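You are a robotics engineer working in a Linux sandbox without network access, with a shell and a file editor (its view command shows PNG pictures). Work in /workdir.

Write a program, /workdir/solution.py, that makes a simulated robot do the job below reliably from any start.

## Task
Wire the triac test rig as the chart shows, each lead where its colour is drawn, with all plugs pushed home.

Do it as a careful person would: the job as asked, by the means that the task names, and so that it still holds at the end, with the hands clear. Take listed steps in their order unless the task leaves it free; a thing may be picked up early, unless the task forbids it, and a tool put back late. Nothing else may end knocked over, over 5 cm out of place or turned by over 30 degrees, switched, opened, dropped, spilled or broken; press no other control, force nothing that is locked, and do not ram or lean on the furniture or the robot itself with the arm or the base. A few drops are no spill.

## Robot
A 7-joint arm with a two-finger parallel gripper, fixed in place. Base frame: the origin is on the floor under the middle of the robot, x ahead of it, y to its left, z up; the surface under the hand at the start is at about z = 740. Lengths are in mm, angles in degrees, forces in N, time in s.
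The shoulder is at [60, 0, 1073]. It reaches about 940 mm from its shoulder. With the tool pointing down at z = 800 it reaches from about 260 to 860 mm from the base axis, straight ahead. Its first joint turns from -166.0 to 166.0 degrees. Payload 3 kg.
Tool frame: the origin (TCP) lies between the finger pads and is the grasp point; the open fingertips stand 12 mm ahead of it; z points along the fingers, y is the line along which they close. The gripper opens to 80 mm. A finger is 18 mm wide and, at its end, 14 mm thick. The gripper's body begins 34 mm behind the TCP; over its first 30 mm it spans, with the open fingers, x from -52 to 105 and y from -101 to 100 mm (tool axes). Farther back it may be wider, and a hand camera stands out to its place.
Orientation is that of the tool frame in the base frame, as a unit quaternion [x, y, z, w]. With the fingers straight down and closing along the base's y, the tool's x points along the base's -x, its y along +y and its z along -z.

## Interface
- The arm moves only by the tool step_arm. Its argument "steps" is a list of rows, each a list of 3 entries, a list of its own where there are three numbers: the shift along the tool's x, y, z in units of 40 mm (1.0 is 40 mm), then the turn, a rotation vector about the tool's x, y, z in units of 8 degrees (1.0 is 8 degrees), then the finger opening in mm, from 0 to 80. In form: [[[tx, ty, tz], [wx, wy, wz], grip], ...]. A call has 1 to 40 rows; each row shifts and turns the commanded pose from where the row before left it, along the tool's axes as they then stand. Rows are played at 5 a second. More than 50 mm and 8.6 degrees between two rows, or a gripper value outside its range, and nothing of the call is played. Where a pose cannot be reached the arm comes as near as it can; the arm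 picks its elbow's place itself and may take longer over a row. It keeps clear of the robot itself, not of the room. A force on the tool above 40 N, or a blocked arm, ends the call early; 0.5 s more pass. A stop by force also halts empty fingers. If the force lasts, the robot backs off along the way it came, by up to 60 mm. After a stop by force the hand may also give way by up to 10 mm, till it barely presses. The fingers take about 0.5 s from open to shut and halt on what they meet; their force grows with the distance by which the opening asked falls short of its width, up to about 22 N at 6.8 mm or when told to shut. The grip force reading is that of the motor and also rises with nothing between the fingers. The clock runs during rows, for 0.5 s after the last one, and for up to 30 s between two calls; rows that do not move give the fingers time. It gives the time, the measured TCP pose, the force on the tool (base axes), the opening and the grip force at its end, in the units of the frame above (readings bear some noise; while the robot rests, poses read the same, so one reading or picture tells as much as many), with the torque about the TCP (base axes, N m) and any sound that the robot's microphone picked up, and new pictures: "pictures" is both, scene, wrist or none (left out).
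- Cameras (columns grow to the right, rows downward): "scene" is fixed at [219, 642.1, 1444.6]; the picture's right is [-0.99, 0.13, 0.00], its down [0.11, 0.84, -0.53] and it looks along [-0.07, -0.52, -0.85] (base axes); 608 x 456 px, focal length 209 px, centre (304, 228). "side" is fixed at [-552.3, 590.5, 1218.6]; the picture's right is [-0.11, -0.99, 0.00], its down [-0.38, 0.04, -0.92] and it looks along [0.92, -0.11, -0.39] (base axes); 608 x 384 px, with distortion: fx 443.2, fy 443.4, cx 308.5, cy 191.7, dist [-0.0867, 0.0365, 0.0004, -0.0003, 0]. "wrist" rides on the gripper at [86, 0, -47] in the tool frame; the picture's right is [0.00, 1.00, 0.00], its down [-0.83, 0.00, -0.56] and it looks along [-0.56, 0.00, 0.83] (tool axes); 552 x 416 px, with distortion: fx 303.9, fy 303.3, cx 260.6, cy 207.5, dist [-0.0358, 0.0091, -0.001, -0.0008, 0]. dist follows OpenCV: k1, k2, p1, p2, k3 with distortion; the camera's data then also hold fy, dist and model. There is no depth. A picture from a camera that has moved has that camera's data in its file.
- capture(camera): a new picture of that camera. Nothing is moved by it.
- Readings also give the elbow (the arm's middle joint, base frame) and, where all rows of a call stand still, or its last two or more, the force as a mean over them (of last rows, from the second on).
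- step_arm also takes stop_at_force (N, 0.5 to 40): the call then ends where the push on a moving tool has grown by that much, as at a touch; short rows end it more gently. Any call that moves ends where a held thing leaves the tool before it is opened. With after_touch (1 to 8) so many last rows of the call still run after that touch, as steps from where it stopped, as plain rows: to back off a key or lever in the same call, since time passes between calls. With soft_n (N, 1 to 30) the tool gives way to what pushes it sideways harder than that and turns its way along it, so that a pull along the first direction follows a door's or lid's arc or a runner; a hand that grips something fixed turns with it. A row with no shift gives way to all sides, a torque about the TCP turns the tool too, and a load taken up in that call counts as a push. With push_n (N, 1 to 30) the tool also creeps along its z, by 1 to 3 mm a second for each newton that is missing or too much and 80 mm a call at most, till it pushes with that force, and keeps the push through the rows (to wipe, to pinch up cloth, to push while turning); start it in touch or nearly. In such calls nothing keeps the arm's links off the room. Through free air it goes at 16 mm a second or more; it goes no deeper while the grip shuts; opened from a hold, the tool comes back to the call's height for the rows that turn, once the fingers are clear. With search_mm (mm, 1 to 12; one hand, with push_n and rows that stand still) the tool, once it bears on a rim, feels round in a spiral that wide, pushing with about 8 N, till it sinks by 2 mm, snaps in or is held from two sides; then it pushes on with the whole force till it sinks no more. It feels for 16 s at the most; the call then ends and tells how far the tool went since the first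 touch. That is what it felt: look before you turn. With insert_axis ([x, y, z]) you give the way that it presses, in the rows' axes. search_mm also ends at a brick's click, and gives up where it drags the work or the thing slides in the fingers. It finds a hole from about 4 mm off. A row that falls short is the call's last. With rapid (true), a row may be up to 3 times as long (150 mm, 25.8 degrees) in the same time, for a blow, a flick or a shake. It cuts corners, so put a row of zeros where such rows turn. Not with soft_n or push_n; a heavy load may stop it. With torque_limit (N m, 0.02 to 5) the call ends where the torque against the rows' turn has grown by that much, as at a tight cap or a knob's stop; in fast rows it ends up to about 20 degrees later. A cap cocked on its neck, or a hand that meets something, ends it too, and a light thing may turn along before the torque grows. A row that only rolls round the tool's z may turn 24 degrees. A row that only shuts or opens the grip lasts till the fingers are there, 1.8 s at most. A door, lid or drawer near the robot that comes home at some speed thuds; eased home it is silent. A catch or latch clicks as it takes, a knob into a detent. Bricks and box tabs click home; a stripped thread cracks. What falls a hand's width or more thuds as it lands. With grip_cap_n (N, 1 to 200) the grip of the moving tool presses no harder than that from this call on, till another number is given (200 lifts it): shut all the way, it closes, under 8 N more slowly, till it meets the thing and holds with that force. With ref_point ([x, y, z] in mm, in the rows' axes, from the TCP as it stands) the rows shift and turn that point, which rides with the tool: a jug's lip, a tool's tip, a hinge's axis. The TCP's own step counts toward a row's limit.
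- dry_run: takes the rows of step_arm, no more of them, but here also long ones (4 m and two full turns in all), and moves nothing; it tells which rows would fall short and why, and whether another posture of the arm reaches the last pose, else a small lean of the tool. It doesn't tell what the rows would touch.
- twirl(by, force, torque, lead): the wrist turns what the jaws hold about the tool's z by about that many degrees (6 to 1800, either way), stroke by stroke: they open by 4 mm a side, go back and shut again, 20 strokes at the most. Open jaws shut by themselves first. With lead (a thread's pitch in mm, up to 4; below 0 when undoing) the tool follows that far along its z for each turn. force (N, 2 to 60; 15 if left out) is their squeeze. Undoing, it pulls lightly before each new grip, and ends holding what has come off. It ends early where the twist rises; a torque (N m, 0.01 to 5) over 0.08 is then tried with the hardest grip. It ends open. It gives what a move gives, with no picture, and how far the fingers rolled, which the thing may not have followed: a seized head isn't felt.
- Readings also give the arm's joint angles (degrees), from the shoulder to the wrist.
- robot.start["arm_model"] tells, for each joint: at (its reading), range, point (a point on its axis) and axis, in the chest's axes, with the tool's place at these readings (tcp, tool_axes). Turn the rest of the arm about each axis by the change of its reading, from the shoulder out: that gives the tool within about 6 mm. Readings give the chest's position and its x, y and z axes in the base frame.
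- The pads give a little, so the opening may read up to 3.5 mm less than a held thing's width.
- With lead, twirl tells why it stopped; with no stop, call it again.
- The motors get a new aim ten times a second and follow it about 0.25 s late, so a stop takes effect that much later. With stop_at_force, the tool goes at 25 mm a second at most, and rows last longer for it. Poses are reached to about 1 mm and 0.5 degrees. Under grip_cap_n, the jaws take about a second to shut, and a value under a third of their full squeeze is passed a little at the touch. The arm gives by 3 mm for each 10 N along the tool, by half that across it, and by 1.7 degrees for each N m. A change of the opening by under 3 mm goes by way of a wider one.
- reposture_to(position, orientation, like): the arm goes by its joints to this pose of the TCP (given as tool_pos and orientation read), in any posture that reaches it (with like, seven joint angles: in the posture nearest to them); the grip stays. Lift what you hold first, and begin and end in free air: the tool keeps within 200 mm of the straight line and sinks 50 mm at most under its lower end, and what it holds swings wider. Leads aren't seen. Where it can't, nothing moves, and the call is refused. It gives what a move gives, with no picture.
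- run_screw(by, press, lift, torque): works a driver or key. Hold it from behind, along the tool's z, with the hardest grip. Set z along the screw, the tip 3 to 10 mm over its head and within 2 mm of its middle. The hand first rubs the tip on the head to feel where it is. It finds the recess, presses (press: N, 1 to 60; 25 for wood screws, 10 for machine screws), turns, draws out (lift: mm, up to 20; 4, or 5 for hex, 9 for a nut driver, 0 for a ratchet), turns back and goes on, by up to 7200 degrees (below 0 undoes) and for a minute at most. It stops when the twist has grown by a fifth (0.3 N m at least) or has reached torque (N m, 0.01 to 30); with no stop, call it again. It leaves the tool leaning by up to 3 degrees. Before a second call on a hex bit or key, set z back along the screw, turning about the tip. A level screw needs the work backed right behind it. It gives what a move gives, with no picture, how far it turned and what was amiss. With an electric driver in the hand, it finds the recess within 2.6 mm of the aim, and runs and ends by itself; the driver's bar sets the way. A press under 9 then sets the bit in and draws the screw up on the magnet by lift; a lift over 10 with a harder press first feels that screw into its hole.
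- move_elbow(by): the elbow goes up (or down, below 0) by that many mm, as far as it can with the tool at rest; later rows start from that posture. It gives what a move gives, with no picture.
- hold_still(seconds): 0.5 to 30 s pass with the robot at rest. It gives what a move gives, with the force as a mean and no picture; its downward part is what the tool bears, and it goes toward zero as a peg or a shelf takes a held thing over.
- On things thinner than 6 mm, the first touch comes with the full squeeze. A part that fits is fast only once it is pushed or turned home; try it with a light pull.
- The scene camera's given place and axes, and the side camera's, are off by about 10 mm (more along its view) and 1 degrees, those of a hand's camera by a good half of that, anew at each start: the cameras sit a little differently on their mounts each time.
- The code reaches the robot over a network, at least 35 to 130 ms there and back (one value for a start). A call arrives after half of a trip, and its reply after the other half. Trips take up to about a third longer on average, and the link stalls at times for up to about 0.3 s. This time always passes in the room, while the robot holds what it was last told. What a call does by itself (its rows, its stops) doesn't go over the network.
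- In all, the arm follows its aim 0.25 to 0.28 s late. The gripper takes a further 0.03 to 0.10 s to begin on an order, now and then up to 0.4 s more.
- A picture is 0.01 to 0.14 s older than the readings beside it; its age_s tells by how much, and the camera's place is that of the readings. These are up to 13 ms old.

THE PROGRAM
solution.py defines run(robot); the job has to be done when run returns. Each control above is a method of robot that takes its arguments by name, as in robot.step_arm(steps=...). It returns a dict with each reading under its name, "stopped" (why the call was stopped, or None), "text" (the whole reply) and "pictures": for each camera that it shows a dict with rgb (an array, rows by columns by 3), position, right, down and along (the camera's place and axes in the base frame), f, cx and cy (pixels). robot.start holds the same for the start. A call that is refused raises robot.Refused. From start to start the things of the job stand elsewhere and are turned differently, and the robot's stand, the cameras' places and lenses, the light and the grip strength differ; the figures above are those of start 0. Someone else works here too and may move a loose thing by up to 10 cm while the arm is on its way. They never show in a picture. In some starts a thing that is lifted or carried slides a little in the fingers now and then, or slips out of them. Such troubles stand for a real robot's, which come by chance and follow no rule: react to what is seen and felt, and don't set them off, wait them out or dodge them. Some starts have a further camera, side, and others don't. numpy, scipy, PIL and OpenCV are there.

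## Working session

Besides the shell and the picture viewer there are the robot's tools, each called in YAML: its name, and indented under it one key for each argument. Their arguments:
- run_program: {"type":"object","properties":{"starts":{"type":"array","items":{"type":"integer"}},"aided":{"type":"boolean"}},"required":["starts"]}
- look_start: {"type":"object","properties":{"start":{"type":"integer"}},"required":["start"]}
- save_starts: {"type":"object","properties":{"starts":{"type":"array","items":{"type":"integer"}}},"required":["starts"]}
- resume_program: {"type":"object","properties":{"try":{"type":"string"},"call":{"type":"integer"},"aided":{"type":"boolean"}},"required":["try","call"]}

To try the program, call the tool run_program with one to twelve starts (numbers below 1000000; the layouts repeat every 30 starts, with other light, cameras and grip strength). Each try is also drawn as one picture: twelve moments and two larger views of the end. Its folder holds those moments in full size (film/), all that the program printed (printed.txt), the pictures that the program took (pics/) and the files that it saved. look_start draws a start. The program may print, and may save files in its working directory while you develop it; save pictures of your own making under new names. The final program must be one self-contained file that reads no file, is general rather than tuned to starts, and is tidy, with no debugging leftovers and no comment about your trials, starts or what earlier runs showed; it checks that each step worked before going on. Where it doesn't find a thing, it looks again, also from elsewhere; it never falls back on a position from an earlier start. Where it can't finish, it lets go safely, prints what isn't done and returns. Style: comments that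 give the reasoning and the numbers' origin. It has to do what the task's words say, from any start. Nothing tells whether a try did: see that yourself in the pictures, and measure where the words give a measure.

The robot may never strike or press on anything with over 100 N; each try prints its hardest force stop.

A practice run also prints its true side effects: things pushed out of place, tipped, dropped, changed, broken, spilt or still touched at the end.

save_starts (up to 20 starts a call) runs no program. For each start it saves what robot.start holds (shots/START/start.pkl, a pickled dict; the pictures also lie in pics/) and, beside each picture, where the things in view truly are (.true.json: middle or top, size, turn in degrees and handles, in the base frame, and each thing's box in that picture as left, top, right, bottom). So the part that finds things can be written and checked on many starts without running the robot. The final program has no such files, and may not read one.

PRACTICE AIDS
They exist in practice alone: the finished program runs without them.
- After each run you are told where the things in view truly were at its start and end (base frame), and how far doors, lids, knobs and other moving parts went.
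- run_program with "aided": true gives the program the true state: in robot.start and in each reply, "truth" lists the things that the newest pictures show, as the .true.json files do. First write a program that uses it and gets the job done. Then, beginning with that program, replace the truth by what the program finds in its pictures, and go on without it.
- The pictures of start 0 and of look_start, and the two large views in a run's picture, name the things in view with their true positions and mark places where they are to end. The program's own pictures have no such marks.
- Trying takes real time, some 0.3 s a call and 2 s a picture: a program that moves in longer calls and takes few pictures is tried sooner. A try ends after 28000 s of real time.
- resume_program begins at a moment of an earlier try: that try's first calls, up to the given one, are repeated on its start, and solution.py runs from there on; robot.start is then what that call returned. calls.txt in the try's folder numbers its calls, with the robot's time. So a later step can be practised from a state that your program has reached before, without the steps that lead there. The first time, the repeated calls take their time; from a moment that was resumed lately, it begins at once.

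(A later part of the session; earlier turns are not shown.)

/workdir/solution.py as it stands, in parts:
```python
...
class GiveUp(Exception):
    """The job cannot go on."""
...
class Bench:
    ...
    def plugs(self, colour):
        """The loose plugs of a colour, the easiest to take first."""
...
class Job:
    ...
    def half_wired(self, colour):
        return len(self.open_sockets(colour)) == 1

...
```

```bash
cd /workdir && sed -n 760,1180p solution.py
```

```text
        opening = 2 * (BARREL[2] / np.cos(slant) + FINGER_HALF * np.tan(slant) + gap)
        cost = 0.25 * abs(along + 4) + abs(skew) / 8 + (6.0 - gap) / 3
        yield cost, plug.point(along), plug.heading + skew, opening, 2 * BARREL[2]


def plugging_grasp(plug, socket, clutter, frame, taken):
    """A hold in which the plug can go into its socket, or None.

    Ahead of the barrel's middle the fingers would meet the box before the plug is home."""
    seated = socket_place(socket) + [0, SEATED_Y, 8.0]
    tilts = [tilt + plug.pitch for tilt in TILTS if in_reach(frame, seated, tool_axes(0, tilt))]
    options = barrel_options(plug, (-1, -4, -7, -10, -13))
    return best_grasp(options, tilts, max(plug.centre[2] - 7.0, 1.0), clutter, frame, taken)


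def moving_grasp(plug, clutter, frame, taken, on_top):
    """A hold that is only good for moving a plug, or None.

    The fingertips stay over the cables that lie flat, and still get under the barrel's middle.
    Where only the barrel's front end is free, a cable holds down the rest unless it lies on top."""
    lift = max(2 * CABLE_RADIUS + 0.3, plug.centre[2] - 7.0)
    options = barrel_options(plug, range(-12, 13 if on_top else 5, 4))
    return best_grasp(options, UPRIGHT, lift, clutter, frame, taken)


def cable_grasp(stretch, clutter, frame, taken):
    """A hold on a piece of cable, or None."""
    options = [(abs(along) / 8 + abs(skew) / 15 + abs(wrap(stretch.heading + turn)) / 90 + cost,
                stretch.point(along), stretch.heading + turn + skew, opening, 2 * CABLE_RADIUS)
               for along, skew, turn, (opening, cost) in itertools.product(
                   (0, -5, 5), (0, -15, 15, -30, 30), (0, 180), ((20.0, 0.0), (14.0, 1.0)))]
    # On the bench a cable is so low that the fingertips have to go down till they touch.
    return best_grasp(options, UPRIGHT, max(stretch.centre[2] - 8.0, -1.0), clutter, frame, taken)


def seated_grasp(plug, frame):
    """A hold on a plug that is in a socket."""
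    grasps = [Grasp(plug.point(-5.0), 0.0, tilt, SOCKET_Z - BARREL[2], 22.0, 2 * BARREL[2])
              for tilt in TILTS]
    return next((grasp for grasp in grasps if in_reach(frame, grasp.tcp(), grasp.axes)), grasps[-1])


# ------------------------------------------------------------------------- planning the order

def crowding(plan):
    """About 1 on a cable, 0.5 a finger's width beside it and 0.1 where it is out of the way."""
    return 11.0 * cv2.GaussianBlur(plan.astype(np.float32), (0, 0), 18.0)


def wired_plan(left, right):
    """Where a lead will lie between two sockets: a bow that is the deeper the narrower it is.

    It may also twist or lean, and then crosses the ground inside the bow."""
    span, angle = SOCKET_X[right] - SOCKET_X[left], np.linspace(0.0, np.pi, 30)
    xs = SOCKET_X[left] + span * (0.35 * (1 - np.cos(angle)) + 0.3 * angle / np.pi)
    ys = -20.0 - (170.0 - 0.23 * span) * np.sin(angle)
    plan = np.zeros((len(PLAN_Y), len(PLAN_X)), np.float32)
    bow = [np.int32([cell_of(p) for p in zip(xs, ys)])]
    return cv2.polylines(cv2.fillPoly(plan, bow, 0.025), bow, False, 1.0, 3)


def slack_cost(aside):
    """How bad it is for a plug to wait that far to the side of its mate.

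    It should be far enough for the cable to lie in an easy bow, and near enough for it to stay slack."""
    return np.abs(aside - 110) / 100 + 9 * ramp(aside, 70, 30) + 9 * ramp(aside, 190, 250)


class Bench:
    """The leads as they lie in some pictures of the whole bench."""

    def __init__(self, sights):
        self.sights = sights
        points = plan_points(3.0)
        seen = np.array([sight.covers(points) for sight in sights])
        weights = (seen / np.maximum(seen.sum(0), 1)).astype(np.float32)
        self.plans = {colour: sum(w * sight.view.sample(points, sight.share[colour])
                                  for w, sight in zip(weights, sights)) for colour in LEADS}
        self.crowds = {colour: crowding(plan) for colour, plan in self.plans.items()}

    def crowd_of_others(self, colour):
        return sum(crowd for name, crowd in self.crowds.items() if name != colour)

    def plugs(self, colour):
        """The loose plugs of a colour, the easiest to take first."""
        found = [plug for sight in self.sights for plug in find_plugs(sight, colour)]
        plugs = []
        for plug in sorted(found, key=lambda plug: -plug.fit):
            if all(np.linalg.norm(other.centre - plug.centre) > 11 for other in plugs):
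                plugs.append(plug)
        crowd = self.crowd_of_others(colour)
        return sorted(plugs, key=lambda plug: trouble(plug, [crowd]))

    def stretches(self, colour):
        """Pieces of a cable to take it by, the barest first."""
        crowd = self.crowd_of_others(colour)
        found = [stretch for sight in self.sights for stretch in find_stretches(sight, colour)]
        return sorted(found, key=lambda s: trouble(s, [crowd]) - s.fit + ramp(s.centre[1], -150, 0))

    def order(self, plugs, wiring):
        """The colours with loose plugs, in the order that leaves each the freest plug.

        A lead that is wired no longer lies where it did, but it hangs over what lies in front
        of its sockets. And a lead that is pulled from under a loose one throws that about."""
        wired = {colour: crowding(wired_plan(*[k for k, c in enumerate(wiring) if c == colour]))
                 for colour in plugs}
        under = {(low, high): ramp(passing_under(self.plans[low], self.plans[high]).sum(), 4, 12)
                 for low, high in itertools.permutations(plugs, 2)}

        def cost(order):
            total, crowds = 0.0, dict(self.crowds)
            for i, colour in enumerate(order):
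                others = [crowd for name, crowd in crowds.items() if name != colour]
                total += min(trouble(plug, others) for plug in plugs[colour])
                total += 0.25 * sum(under[colour, later] for later in order[i + 1:])
                crowds[colour] = wired[colour]
            return total

        return min(itertools.permutations(plugs), key=cost)

    def bare_place(self, colour, preference, shun):
        """(cost, point) of the best place to lay a plug.

        preference(x) adds to the cost, and so does being near one of the points in shun."""
        points = plan_points(BARREL[2])
        x, y = points[..., 0], points[..., 1]
        # The open fingers and a margin cover 61 by 41 mm, and a cable across that fills 7 per cent.
        others = sum(plan for name, plan in self.plans.items() if name != colour)
        cost = (3 * self.crowd_of_others(colour) + 2 * ramp(cv2.blur(others, (61, 41)), 0.0, 0.04)
                + np.abs(y + 150) / 60 + preference(PLAN_X))
        for point in shun:
            cost += ramp(np.linalg.norm(points - point, axis=-1), 70.0, 40.0)
        cost[(np.abs(x) > 290) | (y > -100) | (y < -200)] = np.inf
        best = np.unravel_index(cost.argmin(), cost.shape)
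        return cost[best], points[best]


def trouble(plug, crowds):
    """How hard a plug is to get at, from 0 to about 2."""
    column, row = np.clip(cell_of(plug.point(-4)), 0, (len(PLAN_X) - 1, len(PLAN_Y) - 1))
    return min(sum(crowd[row, column] for crowd in crowds), 1.2) ** 2 + (plug.heading / 150) ** 2


# ------------------------------------------------------------------------------------ the arm

CAMERA_AT = np.array([86.0, 0.0, -47.0])        # tool frame, from the task's text
CAMERA_ALONG = np.array([-0.56, 0.0, 0.83])
STILL = [[0.0, 0.0, 0.0], [0.0, 0.0, 0.0]]
# The pictures show a mast on the robot's stand, at (-160, 175) in the base frame and 1550 mm high.
# These joint angles free an arm that reaches round behind it: they swing the hand to the back,
# take it over the shoulder on the right of the mast, and bring it down in front.
MAST_X = -160.0
OUT_FROM_BEHIND_MAST = ((75, -80, 65, 110, 60, 120, 70), (85, -80, 15, 110, 55, 130, 65),
                        (60, -65, -35, 110, 50, 130, 60), (60, -15, 0, 135, 0, 60, 60))


class Arm:
    """Moves the tool and takes hand-camera pictures, all in the rig frame."""

    def __init__(self, robot):
        self.robot, self.reply = robot, robot.start
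        self.frame, self.mount = Frame(), np.zeros(6)
        self.grip = 40.0
        self.snapped = False

    @property
    def pos(self):
        return self.frame.inward(self.reply['tool_pos'])

    @property
    def axes(self):
        return self.frame.axes.T @ Rotation.from_quat(self.reply['orientation']).as_matrix()

    @property
    def opening(self):
        return self.reply['opening']

    @property
    def force(self):
        return np.array(self.reply['ft_force']) @ self.frame.axes

    @property
    def holding(self):
        """Shut on nothing the opening reads 0.2 mm at most, and on a cable 1.2 or more."""
        return self.grip == 0.0 and self.opening > 0.6

    @property
    def stopped(self):
        return bool(self.reply['stopped'])

    @property
    def azimuth(self):
        """The direction from the shoulder to the tool, as the first joint reads it."""
        x, y, _ = np.array(self.reply['tool_pos']) - SHOULDER
        return np.degrees(np.arctan2(y, x))

    def rows(self, poses, steps):
        """Rows that go straight from the measured pose through poses, steps mm at a time."""
        rows, pos, axes = [], self.pos, self.axes
        for (goal, goal_axes), step in zip(poses, np.broadcast_to(steps, len(poses))):
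            turn = Rotation.from_matrix(axes.T @ goal_axes).as_rotvec()
            n = 1 + int(max(np.linalg.norm(goal - pos) / step, np.degrees(np.linalg.norm(turn)) / 7))
            for _ in range(n):
                rows.append([(axes.T @ (goal - pos) / n / 40).tolist(),
                             (np.degrees(turn) / n / 8).tolist(), self.grip])
                axes = axes @ Rotation.from_rotvec(turn / n).as_matrix()
            pos = goal
        return rows

    def play(self, rows, **options):
        """Play rows; False if the robot stopped them early."""
        for first in range(0, len(rows), 40):
            self.reply = self.robot.step_arm(steps=rows[first:first + 40], **options)
            self.snapped |= 'snap' in self.reply['text']
            if self.stopped:
                return False
        return True

    def move(self, *poses, step=40.0, **options):
        return self.play(self.rows(poses, step), **options)

    def shift(self, by, step=40.0, **options):
        return self.move((self.pos + by, self.axes), step=step, **options)

    def settle(self, pos, axes, within):
        """A long move ends up to 4 mm off, a short one about 1 mm: so correct it."""
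        for _ in range(3):
            turn = np.degrees(Rotation.from_matrix(self.axes.T @ axes).magnitude())
            if np.linalg.norm(self.pos - pos) < within and turn < 1.0:
                break
            if not self.move((pos, axes), step=15.0):
                return False
        return np.linalg.norm(self.pos - pos) < 3.0

    def press(self, way, force, rows, **options):
        """For so many rows, creep along way and keep pushing with that force."""
        self.play([STILL + [self.grip]] * rows, push_n=force,
                  insert_axis=(self.axes.T @ way).tolist(), **options)

    def set_grip(self, opening):
        self.grip = float(opening)
        self.play([STILL + [self.grip]] * 2)

    def take_posture(self, angles):
        """Go by the joints to these angles; the arm model gives the tool's pose there."""
        model = self.robot.start['arm_model']
        pos, axes = np.array(model['tcp']), Rotation.from_matrix(np.transpose(model['tool_axes']))
        for k in reversed(range(len(angles))):
            turn = Rotation.from_rotvec(np.radians(angles[k] - model['at'][k])
                                        * np.array(model['axis'][k]))
            pos, axes = model['point'][k] + turn.apply(pos - model['point'][k]), turn * axes
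        self.reply = self.robot.reposture_to(position=(pos + self.reply['chest position']).tolist(),
                                             orientation=axes.as_quat().tolist(), like=list(angles))

    def come_to_front(self):
        """Straight moves cannot undo a loop that the arm forms round the mast."""
        if self.reply['elbow'][0] < MAST_X:
            for angles in OUT_FROM_BEHIND_MAST:
                self.take_posture(angles)

    def centre_elbow(self):
        """With the tool at heading 0, take the posture that has the whole arm in one plane."""
        roll = wrap(self.azimuth - self.frame.turn - 90.0)
        with contextlib.suppress(self.robot.Refused):       # then the present one has to do
            self.reply = self.robot.reposture_to(
                position=list(self.reply['tool_pos']), orientation=list(self.reply['orientation']),
                like=[self.azimuth, -10.0, 0.0, 135.0, 0.0, 45.0, roll])

    def raw_view(self):
        return View(self.robot.capture(camera='wrist')['pictures']['wrist'])

    def sight(self):
        return Sight(self.raw_view().seen_in(self.frame, self.mount), self.pos, self.axes, self.opening)


def looking_at(point, heading, tilt, distance):
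    """Tool pose that has point in the middle of the hand camera's picture."""
    axes = tool_axes(heading, tilt)
    return np.array(point, float) - axes @ (CAMERA_AT + distance * CAMERA_ALONG), axes


# ------------------------------------------------------------------------------------ the job

OVER_BOXES = 105.0      # TCP height at which the fingertips clear the boxes and all cables
CARRY_Z = 75.0          # high enough to pass over seated plugs
ARCH_Z = 220.0          # a cable that stands up between its two plugs stays under this
HANG_Z = 460.0          # a lead is 400 mm long from pin to pin, so from here it hangs clear
SNAG = 8.0              # a free lead pulls with under 1 N, and the force readings wander by 2 N
HOME_PUSH = 12.0        # a pin slides in its socket at about 8 N, a barrel in the fingers at 18 N


def hanging_over(x, y):
    """Tool pose at which a lead held by one plug hangs over (x, y); it droops behind the hand."""
    return np.array([x, y + 50.0, HANG_Z]), tool_axes(0, 25)


class Job:
    def __init__(self, robot):
        self.arm = Arm(robot)
        self.wiring = []            # the colour for each socket
        self.taken = set()          # sockets whose plug is home
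        self.bench = None           # the newest survey
        self.seen_home = set()      # sockets in which the last check showed the plug home
        self.misses = [np.zeros(3)]     # where plugs came to sit, from where they were expected
        self.setbacks = collections.Counter()       # how often a lead had to be laid out anew
        self.failures = []          # where holds have failed since the last lead was finished

    def open_sockets(self, colour):
        return [k for k, c in enumerate(self.wiring) if c == colour and k not in self.taken]

    def half_wired(self, colour):
        return len(self.open_sockets(colour)) == 1

    def hopeless(self, plug):
        """A hold may fail once by chance; after that, another is tried."""
        return sum(np.linalg.norm(plug.centre - point) < 20.0 for point in self.failures) > 1

    # ---- getting about

    def rise(self):
        """The poses that take the hand up, out from between cables, along its fingers."""
        pos, axes = self.arm.pos, self.arm.axes
        if pos[2] > OVER_BOXES - 10:
            return []
        return [(pos + axes[:, 2] * (OVER_BOXES - pos[2]) / axes[2, 2], axes)]

    def travel(self, *poses):
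        """Go through free air; False if the last pose proves to be out of reach."""
        for _ in range(3):
            if self.arm.move(*self.rise(), *poses):
                return not poses or np.linalg.norm(self.arm.pos - poses[-1][0]) < 30.0
        raise GiveUp('the arm is blocked')

    def mind_posture(self):
        """The arm lets its elbow drift aside, till the first joint runs out: bring it back."""
        arm = self.arm
        if abs(arm.reply['joint angles'][0] - arm.azimuth) > 25.0:
            self.travel((np.array([0.0, -190.0, 300.0]), tool_axes(0, 10)))     # well clear of all
            arm.centre_elbow()

    def look_from(self, poses):
        """A picture from the first of the poses that the arm can take, or None."""
        self.arm.grip = 0.0         # shut fingers hide the least
        for pos, axes in poses:
            if (in_reach(self.arm.frame, pos, axes) and hand_clear(pos, axes, 80.0, self.taken)
                    and self.travel((pos, axes))):
                return self.arm.sight()
        return None

    def look_down_at(self, points, distance):
        """Pictures of the points, each as steep as the arm's reach allows, the nearer end first."""
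        self.mind_posture()
        if abs(points[-1][0] - self.arm.pos[0]) < abs(points[0][0] - self.arm.pos[0]):
            points = points[::-1]
        sights = [self.look_from(looking_at(point, 0, tilt, distance) for tilt in range(-18, 25, 6))
                  for point in points]
        return [sight for sight in sights if sight]

    # ---- rig and chart

    def find_rig(self):
        """Find the rig, then calibrate the hand camera on its sockets."""
        arm = self.arm
        arm.grip = 80.0
        views = [View(picture) for picture in arm.robot.start['pictures'].values()]
        for x, y, z in ((0, -170, 220), (0, -220, 260), (90, -190, 240), (-90, -190, 240)):
            arm.frame = guess_rig(views)
            self.travel((np.array([x, y, z], float), tool_axes(0, 15)))
            views.append(arm.raw_view())
            found = find_socket_row(views[-1].seen_in(arm.frame))
            if found:
                break
        else:
            raise GiveUp('the rig was not found')
        sightings = [(views[-1], found)]
        arm.frame, arm.mount, misfit = adjust(sightings, arm.frame, arm.mount)
        # Different headings, tilts and distances tell the camera's error from the rig's place.
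        poses = [(np.array([60.0, -110.0, 310.0]), tool_axes(0, 28))]
        poses += [looking_at([x, 0, SOCKET_Z], *pose) for x, *pose in (
            (-170, 35, 15, 210), (-150, 0, 15, 170), (0, -35, 10, 190), (60, 35, 0, 170),
            (190, 0, 15, 150), (190, -35, 10, 200))]
        poses += [looking_at([150, -120, 0], 0, -15, 300)]
        views = []
        for pose in poses:
            arrived = self.travel(pose)
            views.append(arm.raw_view())
            found = arrived and spot_sockets(views[-1].seen_in(arm.frame, arm.mount), 15)
            if found:
                sightings.append((views[-1], found))
                arm.frame, arm.mount, misfit = adjust(sightings, arm.frame, arm.mount)
        if misfit > 0.6 or len(sightings) < 5:
            raise GiveUp('the sockets could not be measured')
        return views[0]

    def read_wiring(self, view):
        arm = self.arm
        for x, y in ((-60, -110), (0, -70), (120, -130), (0, -150), (0, 0)):
            self.wiring = read_chart(view.seen_in(arm.frame, arm.mount))
            if self.wiring:
                return
            self.travel((np.array([x, y, 320.0]), tool_axes(0, 28)))
            view = arm.raw_view()
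        raise GiveUp('the chart could not be read')

    # ---- looking at leads

    def survey(self):
        """The loose plugs of each lead that is not wired yet."""
        sights = []
        # Two pictures take in the bench. Where a lead shows no plug, look from nearer as well.
        for xs, y, distance in (((-150, 150), -108, 330), ((-230, -80, 80, 230), -100, 240)):
            sights += self.look_down_at([(x, y, 0) for x in xs], distance)
            if not sights:
                raise GiveUp('the bench is out of reach')
            self.bench = Bench(sights)
            plugs = {colour: self.bench.plugs(colour) for colour in LEADS if self.open_sockets(colour)}
            if all(plugs.values()):
                break
        return plugs

    def inspect(self, plug, within=25.0):
```

```bash
cd /workdir && sed -n 1180,1581p solution.py
```

```text
    def inspect(self, plug, within=25.0):
        """Look at a plug or a stretch from above, left and right: (it, its clutter), or None."""
        find = find_stretches if isinstance(plug, Stretch) else find_plugs
        sights, mates = [], []
        self.mind_posture()
        for aside, tilts, ahead in ((0, (-15, -8, 0, 8, 16), 10), (65, (8, 16, 24), -10),
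                                    (-65, (8, 16, 24), -10)):
            heading = np.clip(plug.heading, -30, 30)
            point = plug.centre + aside * direction(heading + 90) + ahead * direction(heading)
            sight = self.look_from(looking_at(point, turn * heading, tilt, distance)
                                   for distance in (175, 200) for turn in (1, 0) for tilt in tilts)
            if sight is None:
                continue
            if not sights:
                gaps = {p: np.linalg.norm(p.centre - plug.centre) for p in find(sight, plug.colour)}
                if min(gaps.values(), default=np.inf) > within:
                    return None
                plug, *others = sorted(gaps, key=gaps.get)
                mates = others if find is find_plugs else []
            sights.append(sight)
        if len(sights) < 2:
            return None
        plug = max((fit_lying(sights, start) for start in (plug, sound_height(sights, plug))),
                   key=lambda fitted: fitted.fit)
        if plug.fit < 0.5:
            return None
        # The pictures tell height and pitch to about this; within it, the thing lies flat.
        if plug.centre[2] < plug.radius + 1.5 and plug.pitch < 3.5:
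            plug.centre[2], plug.axis = plug.radius, direction(plug.heading)
        return plug, Clutter(sights, plug, mates)

    def check_sockets(self):
        """Look which sockets are taken, and push home the plugs that stand out."""
        sights = self.look_down_at([(x, -45, SOCKET_Z) for x in (-215, -75, 75, 215)], 240)
        # From here an empty socket matches its pattern to over 0.7. Seen end on, a black plug
        # can match as well, so the pictures vote.
        empty = [k for sight in sights for k, _ in spot_sockets(sight.view, 2, 0.67)]
        self.seen_home = set()
        for socket, colour in enumerate(self.wiring):
            fits = [plug for plug in (fit_seated(sight, socket, colour) for sight in sights) if plug]
            if len(fits) > empty.count(socket):
                self.taken.add(socket)
                y = np.median([plug.centre[1] for plug in fits])
                if y > SEATED_Y - 1.7:      # four times the scatter of these fits
                    self.seen_home.add(socket)
                else:
                    self.push_home(seated_plug(colour, socket, y))
            elif socket in empty:
                self.taken.discard(socket)

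    # ---- handling

    def release(self, opening):
        """Open the hand and raise it, with the fingers kept from scraping up the boxes' faces."""
        arm = self.arm
        arm.set_grip(opening)
        if arm.pos[1] > -15.0:      # the tilted fingertips reach 11 to 13 mm ahead
            arm.shift((-18.0 - arm.pos[1]) * Y, step=3.0)
        self.travel()

    def rise_clear(self):
        """Take the open hand so high that no cable stands between its fingers or rides on them."""
        self.arm.move(*self.rise(), (self.arm.pos * [1, 1, 0] + ARCH_Z * Z, self.arm.axes), step=20.0)

    def feel_down(self, grasp, higher=0.0):
        """Go down to a hold until something is touched; the bench is hard, so creep at the end."""
        return all(self.arm.move((grasp.tcp(higher + rest), grasp.axes), step=step, stop_at_force=4.0)
                   for rest, step in ((4.0, 3.0), (0.0, 0.6)))

    def shut_on(self, grasp):
        """Shut the fingers at a hold, and tell whether they have it.

        Where they bear on the bench they may jam on it, which stops the robot: so ease them off."""
        arm = self.arm
        for _ in range(2):
            if arm.force[2] > 1.0 or (arm.stopped and grasp.lift > 0):
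                arm.shift(0.6 * Z)
            arm.set_grip(0.0)
            if self.holds(grasp) or not arm.stopped:
                break
        return self.holds(grasp)

    def pick(self, grasp):
        """Take hold of a lead; False, with the hand open and raised, if that failed."""
        arm = self.arm
        arm.grip = grasp.opening
        # 21 mm up, the fingertips are still over whatever lies beside the hold.
        down = (self.travel((grasp.tcp(OVER_BOXES - 15 - grasp.lift), grasp.axes))
                and arm.move((grasp.tcp(44.0), grasp.axes), step=25.0)
                and arm.settle(grasp.tcp(21.0), grasp.axes, 1.0))
        if down and not self.feel_down(grasp):
            down = arm.pos[2] < grasp.tcp(4.5)[2]       # a flat cable under a finger does no harm
        if down and self.shut_on(grasp):
            return True
        self.failures.append(grasp.point)
        self.release(grasp.opening)
        return False

    def holds(self, grasp):
        """The pads give by up to 3.4 mm; a cable caught beside a barrel adds 3 mm or more."""
        return grasp.width - 3.4 < self.arm.opening < grasp.width + 1.2

    def held(self, plug, grasp):
        """The plug in the tool frame: centred and squared up, with the height and pitch it had."""
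        axis = direction(grasp.heading, plug.pitch)
        centre = grasp.point - (grasp.point - plug.centre) @ plug.axis * axis
        return plug.moved((centre - self.arm.pos) @ self.arm.axes * [1, 0, 1], axis @ self.arm.axes)

    def lift_off(self):
        """The poses that take what the hand holds off the bench."""
        pos = self.arm.pos
        return [(np.array([pos[0], pos[1] - 8.0, CARRY_Z]), self.arm.axes)] if pos[2] < CARRY_Z else []

    def draw_ahead(self):
        """The poses that take the held plug off the bench toward its pin, short of the boxes.

        Its cable then slides out under one that lies across it, instead of lifting that."""
        arm = self.arm
        ahead, spot = direction(heading_of(-arm.axes[:, 0])), arm.pos * [1, 1, 0]
        for reach in (80.0, 60.0, 40.0, 20.0):
            pos = spot + reach * ahead + (CARRY_Z + 15.0) * Z
            if (-260.0 < pos[1] < -55.0 and in_reach(arm.frame, pos, arm.axes)
                    and hand_clear(pos, arm.axes, arm.opening, self.taken)):
                return [(spot + max(arm.pos[2], 45.0) * Z, arm.axes), (pos, arm.axes)]
        return self.lift_off()

    def hang(self, lift):
        """Lift the held lead, by way of these poses, till it hangs free of all others.

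        Leads may lie woven through each other, and plugged in like that they would stay linked."""
        arm = self.arm
        start = lift[-1][0] if lift else arm.pos
        x = np.clip(start[0], -270, 270)
        top = next((pose for pose in (hanging_over(x * k, -140.0) for k in np.linspace(1, 0, 20))
                    if in_reach(arm.frame, *pose)), hanging_over(0.0, -200.0))
        half_way = (start + top[0]) / 2, tool_axes(0, 12)
        return arm.move(*lift, half_way, top, step=20.0, stop_at_force=SNAG)

    def lay_mate(self, socket, place):
        """If the held lead's other plug is loose, lay it at place and go on toward socket."""
        if place is None or not self.hang(self.draw_ahead()):
            return place is None
        over, axes = hanging_over(place[0], place[1] + PIN[1])
        # Drawn backward as it touches down, the plug falls over with its pin toward the boxes.
        flat = over + [0, -120.0, -190.0]
        bow = np.array([(place[0] + SOCKET_X[socket]) / 2, place[1] - 20.0, 160.0])
        return (self.arm.move((over, axes), step=20.0)
                and self.arm.move((over - 45 * Z, axes), (flat, tool_axes(0, 14)), step=15.0)
                and self.arm.move((bow, tool_axes(0, 10)), step=20.0))

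    def plug_in(self, held, grasp, socket):
        """Carry the held plug (given in the tool frame) to its socket and push it home."""
        arm = self.arm
        axes = tool_axes(0, np.degrees(np.arctan2(held.axis[2], -held.axis[0])))
        touching = socket_place(socket) - PIN[1] * Y - axes @ held.centre
        # What is left of the camera's error is the same for all plugs, so aim off by it.
        mouth = touching + np.median(self.misses, 0)
        ready = mouth - 20.0 * Y
        over = np.array([ready[0], ready[1] - 25.0, CARRY_Z])
        if not (arm.move(*self.lift_off(), (over, axes), (ready - 12.0 * Y, axes), (ready, axes),
                         step=15.0, stop_at_force=SNAG)
                and self.holds(grasp) and arm.settle(ready, axes, 2.5)):
            return False
        if not self.insert(mouth, axes):
            arm.move((ready, axes), step=5.0)
            return False
        self.misses.append((arm.pos - touching) * [1, 0, 1])
        self.release(22.0)
        self.taken.add(socket)
        return True

    def insert(self, mouth, axes):
        """Push in the held plug, whose pin meets the socket with the tool at mouth, till it snaps."""
        arm = self.arm
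        arm.snapped = False
        home = SEATED_Y + PIN[1]

        def depth():
            return arm.pos[1] - mouth[1]

        # Each short move, all in one direction, takes out the error that the last one left.
        entered = all(arm.move((mouth + y * Y, axes), step=2.5, stop_at_force=6.0)
                      for y in (-11.0, -4.0, 8.0))
        # On the rim, feel for the hole. After an earlier touch the plug is not where it was
        # taken, and the search would twist it out of the fingers.
        if not entered and -3.0 < depth() < 4.5:
            arm.press(Y, 8.0, 2, search_mm=5.0)
        # The aim lies beyond home because the arm gives; a pin that is a little askew needs more.
        for force in (15.0, 25.0):
            if 3.0 < depth() < home + 3.0 and arm.opening > BARREL[2] and not arm.snapped:
                arm.shift((home + 14.0 - depth()) * Y, step=2.0, stop_at_force=force)
        # It snaps up to 2 mm short of home, and a stop by force lets the hand give way.
        if arm.snapped:
            arm.press(Y, HOME_PUSH, 5)
        return arm.snapped

    def push_home(self, plug):
        grasp = seated_grasp(plug, self.arm.frame)
        if self.pick(grasp):
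            self.arm.shift((SEATED_Y - plug.centre[1] + 10.0) * Y, step=2.0, stop_at_force=15.0)
            self.arm.press(Y, HOME_PUSH, 5)
            self.release(grasp.opening)

    def spare_place(self, colour, mate):
        """A bare place near the hand, for a plug whose mate lies at mate or is in its socket."""
        if mate is None:
            mate = next(socket_place(k) for k in self.taken if self.wiring[k] == colour)
        return self.bench.bare_place(colour, lambda x: slack_cost(np.abs(x - mate[0]))
                                     + np.abs(x - self.arm.pos[0]) / 100, self.failures)[1]

    def put_down(self, grasp, place):
        """Lay what the hand still holds at place, and let go.

        A lead that has snagged goes back to where it lay, which takes the strain off it."""
        arm = self.arm
        # A plug that has swung round in the fingers reaches up to 35 mm below them.
        goal, height = Grasp(place, 0.0, min(grasp.tilt, TILTS[0]), 2.0, 30.0, grasp.width), 42.0
        if arm.holding and not arm.stopped:
            arm.move(*self.lift_off(), (goal.tcp(height), goal.axes), step=20.0, stop_at_force=SNAG)
        if arm.stopped and grasp.point[1] < SEATED_Y - 10:      # but not back into a socket
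            goal, height = grasp, 14.0
            self.failures += [grasp.point] * (2 if arm.holding else 1)      # a snag is no chance
        for opening in (goal.opening, 50.0, 75.0):
            if arm.holding:
                arm.move((goal.tcp(height), goal.axes), step=20.0)
                self.feel_down(goal, 2.0)
            arm.set_grip(opening)
            self.rise_clear()
            arm.set_grip(0.0)       # this tells whether the lead has come along
            if not arm.holding:
                return
        raise GiveUp('a lead does not come off the hand')

    # ---- one lead

    def plan_lead(self, colour):
        """The socket to use next, and the place where the other plug is to wait, if it is loose.

        That place is on the side of its own socket, so that the cable need not cross itself."""
        sockets, plans = self.open_sockets(colour), []
        if len(sockets) == 1:
            return sockets[0], None
        reach = np.repeat([in_reach(self.arm.frame, *hanging_over(x, -110.0)) for x in PLAN_X[::20]], 20)
        for first, second in itertools.permutations(sockets):
            cost, place = self.bench.bare_place(colour, lambda x: 20 * ~reach + slack_cost(
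                (x - SOCKET_X[first]) * np.sign(second - first)), self.failures)
            plans.append((cost, first, place))
        return min(plans, key=lambda plan: plan[0])[1:]

    def deliver(self, held, grasp, socket, place):
        """Plug in the held plug; if its mate is loose, lay that at place and plug it in next."""
        if not (self.lay_mate(socket, place) and self.plug_in(held, grasp, socket)):
            self.put_down(grasp, self.spare_place(held.colour, place))
            return False
        # A plug that hung from the hand comes to lie up to 60 mm from where it was aimed.
        return place is None or bool(self.fit_loose([Plug(held.colour, place, Y)], 90.0))

    def move_aside(self, colour, grasp):
        """Lay a plug on a bare place and plug it in from there.

        A loose lead is lifted free first: carried over a cable that it passes under, it would knot."""
        self.survey()
        socket, mate = self.plan_lead(colour)
        if not self.pick(grasp):
            return False
        self.lay_mate(socket, mate)
        place = self.spare_place(colour, mate)
        self.put_down(grasp, place)
        return bool(self.fit_loose([Plug(colour, place, Y)], 40.0, may_move=False))

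    def fit_loose(self, plugs, within=25.0, may_move=True):
        """Wire a lead, beginning with one of these plugs. None if none can be taken where it lies."""
        cramped = []
        for plug, clutter in filter(None, (self.inspect(plug, within) for plug in plugs)):
            socket, place = self.plan_lead(plug.colour)
            grasp = plugging_grasp(plug, socket, clutter, self.arm.frame, self.taken)
            if grasp:
                return self.pick(grasp) and self.deliver(self.held(plug, grasp), grasp, socket, place)
            cramped.append((plug, clutter))
        # Held by the very fingertips a plug would slide when pushed, so that only serves to move it.
        for plug, clutter in cramped:
            grasp = may_move and moving_grasp(plug, clutter, self.arm.frame, self.taken,
                                              on_top=self.half_wired(plug.colour))
            if grasp:
                return self.move_aside(plug.colour, grasp)
        return None

    def unplug(self, colour):
        """Pull out the one plug of a lead that is in: (it in the tool frame, the hold), or None."""
        socket = next(k for k in self.taken if self.wiring[k] == colour)
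        plug = seated_plug(colour, socket)
        grasp = seated_grasp(plug, self.arm.frame)
        if not self.pick(grasp):
            return None
        held = self.held(plug, grasp)
        if not (self.arm.shift(-35.0 * Y, step=3.0) and self.holds(grasp)):
            self.release(grasp.opening)
            return None
        self.taken.remove(socket)
        return held, grasp

    def pick_cable(self, colour):
        """Take a lead by its cable, trying the four barest stretches: the hold, or None."""
        tried = []
        for stretch in self.bench.stretches(colour):
            if (len(tried) < 4 and not self.hopeless(stretch)
                    and all(np.linalg.norm(stretch.centre - point) > 25.0 for point in tried)):
                tried.append(stretch.centre)
                seen = self.inspect(stretch)
                grasp = seen and cable_grasp(*seen, self.arm.frame, self.taken)
                if grasp and self.pick(grasp):
                    return grasp
        return None

    def draw_out(self, colour, grasp):
        """Draw out a lead that is held by its cable; if it is loose, lay it along the bench's front."""
        if self.half_wired(colour):
            self.put_down(grasp, self.spare_place(colour, None))
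            return
        # Wired leads reach to y = -180 and the bench ends at -288. Laid from left to right, the
        # plugs point to the left, which is the way that the last joint turns farther.
        crowd = self.bench.crowd_of_others(colour)[(PLAN_Y > -245) & (PLAN_Y < -195)].mean(0)
        left = min(range(-260, -39, 20), key=lambda x: crowd[(PLAN_X > x) & (PLAN_X < x + 230)].sum())
        axes = tool_axes(0, 10)
        if self.hang(self.lift_off()):
            self.arm.move((np.array([left, -205.0, HANG_Z - 20]), axes),
                          (np.array([left + 280.0, -220.0, CARRY_Z]), axes), step=15.0)
        self.put_down(grasp, np.array([left + 310.0, -225.0, CABLE_RADIUS]))

    def wire_lead(self, colour, plugs):
        """One attempt at a lead: by a plug or, where none can be taken, by laying it out anew."""
        done = self.fit_loose([plug for plug in plugs if not self.hopeless(plug)])
        if done is not None:
            return done
        self.setbacks[colour] += 1
        if self.half_wired(colour):
            self.failures += [plug.centre for plug in plugs]    # so that it is not laid there again
            hold = self.unplug(colour)
            if hold:
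                return self.deliver(*hold, *self.plan_lead(colour))
        grasp = self.pick_cable(colour)
        if grasp is None:
            self.failures.clear()       # nothing else is left, so try those holds again
            return False
        self.draw_out(colour, grasp)
        return self.fit_loose([plug for plug in self.survey()[colour] if not self.hopeless(plug)])

    def next_lead(self, plugs):
        """A lead that is half wired comes first, and those that gave trouble come last."""
        for colour in plugs:
            if self.half_wired(colour):
                return colour
        order = self.bench.order({c: found for c, found in plugs.items() if found}, self.wiring)
        return min(order + tuple(c for c in plugs if c not in order), key=self.setbacks.__getitem__)

    # ---- all leads

    def wire(self):
        self.arm.come_to_front()
        self.read_wiring(self.find_rig())
        checks = 0
        for _ in range(30):         # six rounds would do without mishaps
            if len(self.taken) < len(SOCKET_X):
                plugs = self.survey()
                colour = self.next_lead(plugs)
                if self.wire_lead(colour, plugs[colour]):
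                    self.failures.clear()
                else:
                    self.check_sockets()
            elif checks < 3 and len(self.seen_home) < len(SOCKET_X):
                checks += 1
                self.check_sockets()

    def let_go(self):
        """Set down whatever the hand holds, and take the hand out from between the leads."""
        arm = self.arm
        if arm.holding:
            arm.shift((FINGER_TIP + 6.0 - arm.pos[2]) * Z, step=3.0, stop_at_force=4.0)
            arm.set_grip(30.0)
        if self.wiring:
            self.rise_clear()

    def report(self):
        if not self.wiring:
            print('Not done: no lead is wired.')
        elif len(self.seen_home) == len(SOCKET_X):
            print('Done: all twelve plugs were seen home in their sockets.')
        else:
            for socket, colour in enumerate(self.wiring):
                if socket not in self.seen_home:
                    state = 'was not seen home' if socket in self.taken else 'is not plugged in'
                    print(f'Not done: the {colour} plug of socket {socket + 1} {state}.')


def run(robot):
    job = Job(robot)
    try:
        job.wire()
    except (GiveUp, robot.Refused) as reason:
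        print('Stopped:', reason)
        job.let_go()
    job.report()
```

```bash
cd /workdir && cat dev/build.py && cat dev/hooks.py | head -80 && cat > /tmp/force1.py <<'EOF'


# forced rare paths
_orig_fit_loose = Job.fit_loose
_orig_plug_in = Job.plug_in
_state = {'skip': 2, 'plugs': 0}


def _fit_loose(self, plugs, within=25.0, may_move=True):
    if plugs and self.half_wired(plugs[0].colour) and _state['skip'] > 0:
        _state['skip'] -= 1
        print('FORCED: no hold on the waiting plug')
        return None
    return _orig_fit_loose(self, plugs, within, may_move)


def _plug_in(self, held, grasp, socket):
    _state['plugs'] += 1
    if _state['plugs'] == 3:
        raise GiveUp('FORCED while holding')
    return _orig_plug_in(self, held, grasp, socket)


Job.fit_loose = _fit_loose
Job.plug_in = _plug_in
Job.unplug = lambda self, colour: print('FORCED: unplug fails')
EOF
python dev/build.py /tmp/force1.py && tail -5 solution.py
```

```text
import sys,glob,re
src=''.join(open(f).read() for f in sorted(glob.glob('/workdir/src/[a-z]_*.py')))
if 'final' in sys.argv: src=''.join(l for l in src.splitlines(True) if not l.rstrip().endswith('# DEV'))
else: src+=open('/workdir/dev/hooks.py').read()
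for a in sys.argv[1:]:
    if a.endswith('.py'): src+='\n'+open(a).read()
compile(src,'s','exec'); open('/workdir/solution.py','w').write(src); print(len(src.splitlines()),'lines')


import pickle, time
np.set_printoptions(suppress=True, linewidth=200, precision=1)
_n = [0]
def note(*a):
    print(*[round(float(x), 2) if isinstance(x, (float, np.floating)) else x for x in a], file=open('note.txt', 'a'))
_KEYS = ('time','tool_pos','orientation','ft_force','mean force','ft_torque','opening','grip_force','joint angles','elbow','chest position','chest axes')
def note_reply(arm, options):
    r = arm.reply
    extra = [l for l in r['text'].split('\n') if l.split(':')[0] not in _KEYS and not l.startswith(('joints allow', 'stops so far', 'stopped'))]
    line = f"      t={r['time']} {arm.pos} F{arm.force} op {r['opening']} q{np.round(r['joint angles']).astype(int).tolist()} {list(options)} {r['stopped']} {extra}"
    print(line, file=open('moves.txt', 'a'))
    if (r['stopped'] and ('as much as was asked' not in r['stopped'] or options.get('stop_at_force') == SNAG) and 'search_mm' not in options) or any('snap' not in e for e in extra): note(line[:250])
def _name(tag):
    _n[0] += 1
    note('    [pic %02d %s]' % (_n[0], tag))
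    return 'd%02d_%s' % (_n[0], tag)
def _outline(im, s, p, col):
    m = p.miss(s.view.pos, s.rays, *p.body, p.ends[0])
    cs, _ = cv2.findContours((m < 0).astype(np.uint8), cv2.RETR_LIST, cv2.CHAIN_APPROX_NONE); cv2.drawContours(im, cs, -1, col, 1)
def _bgr(s): return np.clip(s.view.rgb[..., ::-1] * 1.3, 0, 255).astype(np.uint8).copy()
def _dump(name, sights, **kw):
    pickle.dump(dict(sights=[(s.view.__dict__, s.args) for s in sights], **kw), open(name + '.pkl', 'wb'))
def note_survey(job, plugs):
    note('survey t=%.0f' % job.arm.reply['time'], ' '.join('%s(%.0f,%.0f,%.0f)' % (p.colour[:3], *p.centre[:2], p.heading) for p in sorted(plugs, key=lambda p: p.centre[0])), 'taken', len(job.taken))
    xs, ys = np.arange(-370., 420), np.arange(30., -330, -1)
    g = grid(Z * 5, X, Y, xs, ys); im = np.zeros(g.shape, np.uint8); best = np.full(g.shape[:2], 1e9)
    for s in job.bench.sights:
        d = np.where(s.view.shows(g), np.abs(g[..., 0] - s.view.pos[0]), 1e9)
        im[d < best] = s.view.sample(g, _bgr(s))[d < best]; best = np.minimum(best, d)
    for p in plugs:
        a, b = [(int(q[0] - xs[0]), int(ys[0] - q[1])) for q in (p.point(-15), p.point(32))]
        cv2.line(im, a, b, (255, 0, 255), 1); cv2.circle(im, b, 2, (255, 0, 255), -1)
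    name = _name('survey'); cv2.imwrite(name + '.jpg', im); _dump(name, job.bench.sights, taken=job.taken)
def note_sights(tag, sights, plug):
    ims = [_bgr(s) for s in sights]
    for im, s in zip(ims, sights): _outline(im, s, plug, (255, 0, 255))
    name = _name(tag); cv2.imwrite(name + '.jpg', np.hstack(ims)); _dump(name, sights, plug=plug.__dict__)
def note_grasp(clutter, plug, g, *more):
    note('  grasp', g and ('along %.0f skew %.0f tilt %.0f open %.0f w %.0f lift %.1f cost %.1f' % ((g.point - plug.centre) @ plug.axis, wrap(g.heading - plug.heading), g.tilt, g.opening, g.width, g.lift, g.cost)), *more)
    ims = []
    for s, f in zip(clutter.sights, clutter.shown):
        im = _bgr(s); _outline(im, s, plug, (255, 0, 255))
        cs, _ = cv2.findContours(f.astype(np.uint8), cv2.RETR_LIST, cv2.CHAIN_APPROX_NONE); cv2.drawContours(im, cs, -1, (0, 255, 0), 1)
        if g:
            for side in (-1, 1):
                c = np.array([(x, side * (g.opening / 2 + y), 12) for x, y in ((-9, 0), (9, 0), (9, 14), (-9, 14))])
                cv2.polylines(im, [np.int32(s.view.project(g.tcp() + c @ g.axes.T))], True, (0, 255, 255), 1)
        c = np.clip(s.view.project(plug.centre), 0, 999)
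        ims.append(cv2.getRectSubPix(im, (280, 300), (float(c[0]), float(c[1] - 20)))[::-1, ::-1])
    name = _name('grasp'); cv2.imwrite(name + '.jpg', np.hstack(ims)); _dump(name, clutter.sights, plug=plug.__dict__)
def note_hand(job, tag):
    s = job.arm.sight(); name = _name(tag)
    cv2.imwrite(name + '.jpg', np.clip(s.view.rgb[::-1, ::-1, ::-1] * 1.8, 0, 255).astype(np.uint8)); _dump(name, [s])
_init = Sight.__init__
def _keep(self, view, *a):
    self.args = a; _init(self, view, *a)
Sight.__init__ = _keep

1705 lines


Job.fit_loose = _fit_loose
Job.plug_in = _plug_in
Job.unplug = lambda self, colour: print('FORCED: unplug fails')
```

run_program:
  starts: [160,161]

```text
start 160: the program ran to its end; ended at 261 s after 129 calls; force stops 0; side effects: none; picture: runs/035_start160/film.png
truly, at the start (base frame, mm): red lead middle [111.0, 615.0, 743.0]; red plug middle [187.0, 694.0, 746.0], turned -60.0 degrees; red plug middle [211.0, 652.0, 746.0], turned -60.0 degrees; yellow lead middle [224.0, 444.0, 744.0]; yellow plug middle [305.0, 515.0, 746.0], turned -62.0 degrees; yellow plug middle [328.0, 473.0, 746.0], turned -62.0 degrees; blue lead middle [5.0, 608.0, 743.0]; blue plug middle [75.0, 690.0, 746.0], turned -53.0 degrees; blue plug middle [103.0, 652.0, 746.0], turned -53.0 degrees; black lead middle [307.0, 468.0, 743.0]; black plug middle [375.0, 552.0, 746.0], turned -52.0 degrees; black plug middle [405.0, 514.0, 746.0], turned -52.0 degrees; white lead middle [170.0, 523.0, 743.0]; white plug middle [250.0, 596.0, 746.0], turned -60.0 degrees; white plug middle [273.0, 554.0, 746.0], turned -60.0 degrees; orange lead middle [364.0, 345.0, 743.0]
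truly, at the end (base frame, mm): red lead middle [151.0, 692.0, 761.0]; red plug middle [200.0, 790.0, 774.0], turned -45.0 degrees; red plug middle [247.0, 743.0, 774.0], turned -45.0 degrees; yellow lead middle [224.0, 444.0, 744.0]; yellow plug middle [305.0, 515.0, 746.0], turned -62.0 degrees; yellow plug middle [328.0, 473.0, 746.0], turned -62.0 degrees; blue lead middle [5.0, 608.0, 743.0]; blue plug middle [75.0, 690.0, 746.0], turned -53.0 degrees; blue plug middle [103.0, 652.0, 746.0], turned -54.0 degrees; black lead middle [307.0, 468.0, 743.0]; black plug middle [375.0, 552.0, 746.0], turned -52.0 degrees; black plug middle [405.0, 514.0, 746.0], turned -52.0 degrees; white lead middle [170.0, 523.0, 743.0]; white plug middle [250.0, 596.0, 746.0], turned -60.0 degrees; white plug middle [273.0, 554.0, 746.0], turned -60.0 degrees; orange lead middle [347.0, 287.0, 743.0]
FORCED: no hold on the waiting plug
FORCED: no hold on the waiting plug
FORCED: unplug fails
Stopped: FORCED while holding
Not done: the yellow plug of socket 1 is not plugged in.
Not done: the red plug of socket 3 was not seen home.
Not done: the black plug of socket 4 is not plugged in.
Not done: the yellow plug of socket 5 is not plugged in.
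Not done: the blue plug of socket 6 is not plugged in.
Not done: the blue plug of socket 7 is not plugged in.
Not done: the black plug of socket 8 is not plugged in.
Not done: the white plug of socket 9 is not plugged in.
Not done: the orange plug of socket 10 is not plugged in.
Not done: the orange plug of socket 11 is not plugged in.
Not done: the white plug of socket 12 is not plugged in.
t 261.2

start 161: the program ran to its end; ended at 272 s after 133 calls; force stops 0; side effects: none; picture: runs/035_start161/film.png
truly, at the start (base frame, mm): red lead middle [13.0, 494.0, 743.0]; red plug middle [109.0, 543.0, 746.0], turned -76.0 degrees; red plug middle [121.0, 497.0, 746.0], turned -75.0 degrees; yellow lead middle [242.0, 373.0, 743.0]; yellow plug middle [311.0, 456.0, 746.0], turned -53.0 degrees; yellow plug middle [341.0, 418.0, 746.0], turned -53.0 degrees; blue lead middle [-15.0, 499.0, 745.0]; blue plug middle [22.0, 604.0, 746.0], turned -28.0 degrees; blue plug middle [59.0, 572.0, 746.0], turned -27.0 degrees; black lead middle [282.0, 284.0, 743.0]; black plug middle [346.0, 372.0, 746.0], turned -49.0 degrees; black plug middle [377.0, 335.0, 746.0], turned -49.0 degrees; white lead middle [139.0, 392.0, 743.0]; white plug middle [183.0, 490.0, 746.0], turned -37.0 degrees; white plug middle [222.0, 461.0, 746.0], turned -37.0 degrees; orange lead middle [346.0, 206.0, 743.0]
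truly, at the end (base frame, mm): red lead middle [118.0, 585.0, 757.0]; red plug middle [165.0, 684.0, 774.0], turned -45.0 degrees; red plug middle [211.0, 637.0, 774.0], turned -45.0 degrees; yellow lead middle [242.0, 373.0, 743.0]; yellow plug middle [311.0, 456.0, 746.0], turned -53.0 degrees; yellow plug middle [341.0, 418.0, 746.0], turned -53.0 degrees; blue lead middle [-12.0, 497.0, 743.0]; blue plug middle [21.0, 604.0, 746.0], turned -28.0 degrees; blue plug middle [60.0, 571.0, 746.0], turned -26.0 degrees; black lead middle [282.0, 284.0, 743.0]; black plug middle [346.0, 372.0, 746.0], turned -49.0 degrees; black plug middle [377.0, 335.0, 746.0], turned -49.0 degrees; white lead middle [139.0, 392.0, 743.0]; white plug middle [183.0, 490.0, 746.0], turned -37.0 degrees; white plug middle [222.0, 461.0, 746.0], turned -37.0 degrees; orange lead middle [318.0, 177.0, 743.0]
FORCED: no hold on the waiting plug
FORCED: no hold on the waiting plug
FORCED: unplug fails
Stopped: FORCED while holding
Not done: the yellow plug of socket 1 is not plugged in.
Not done: the red plug of socket 2 was not seen home.
Not done: the black plug of socket 4 is not plugged in.
Not done: the yellow plug of socket 5 is not plugged in.
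Not done: the blue plug of socket 6 is not plugged in.
Not done: the blue plug of socket 7 is not plugged in.
Not done: the black plug of socket 8 is not plugged in.
Not done: the white plug of socket 9 is not plugged in.
Not done: the orange plug of socket 10 is not plugged in.
Not done: the orange plug of socket 11 is not plugged in.
Not done: the white plug of socket 12 is not plugged in.
t 272.0
```

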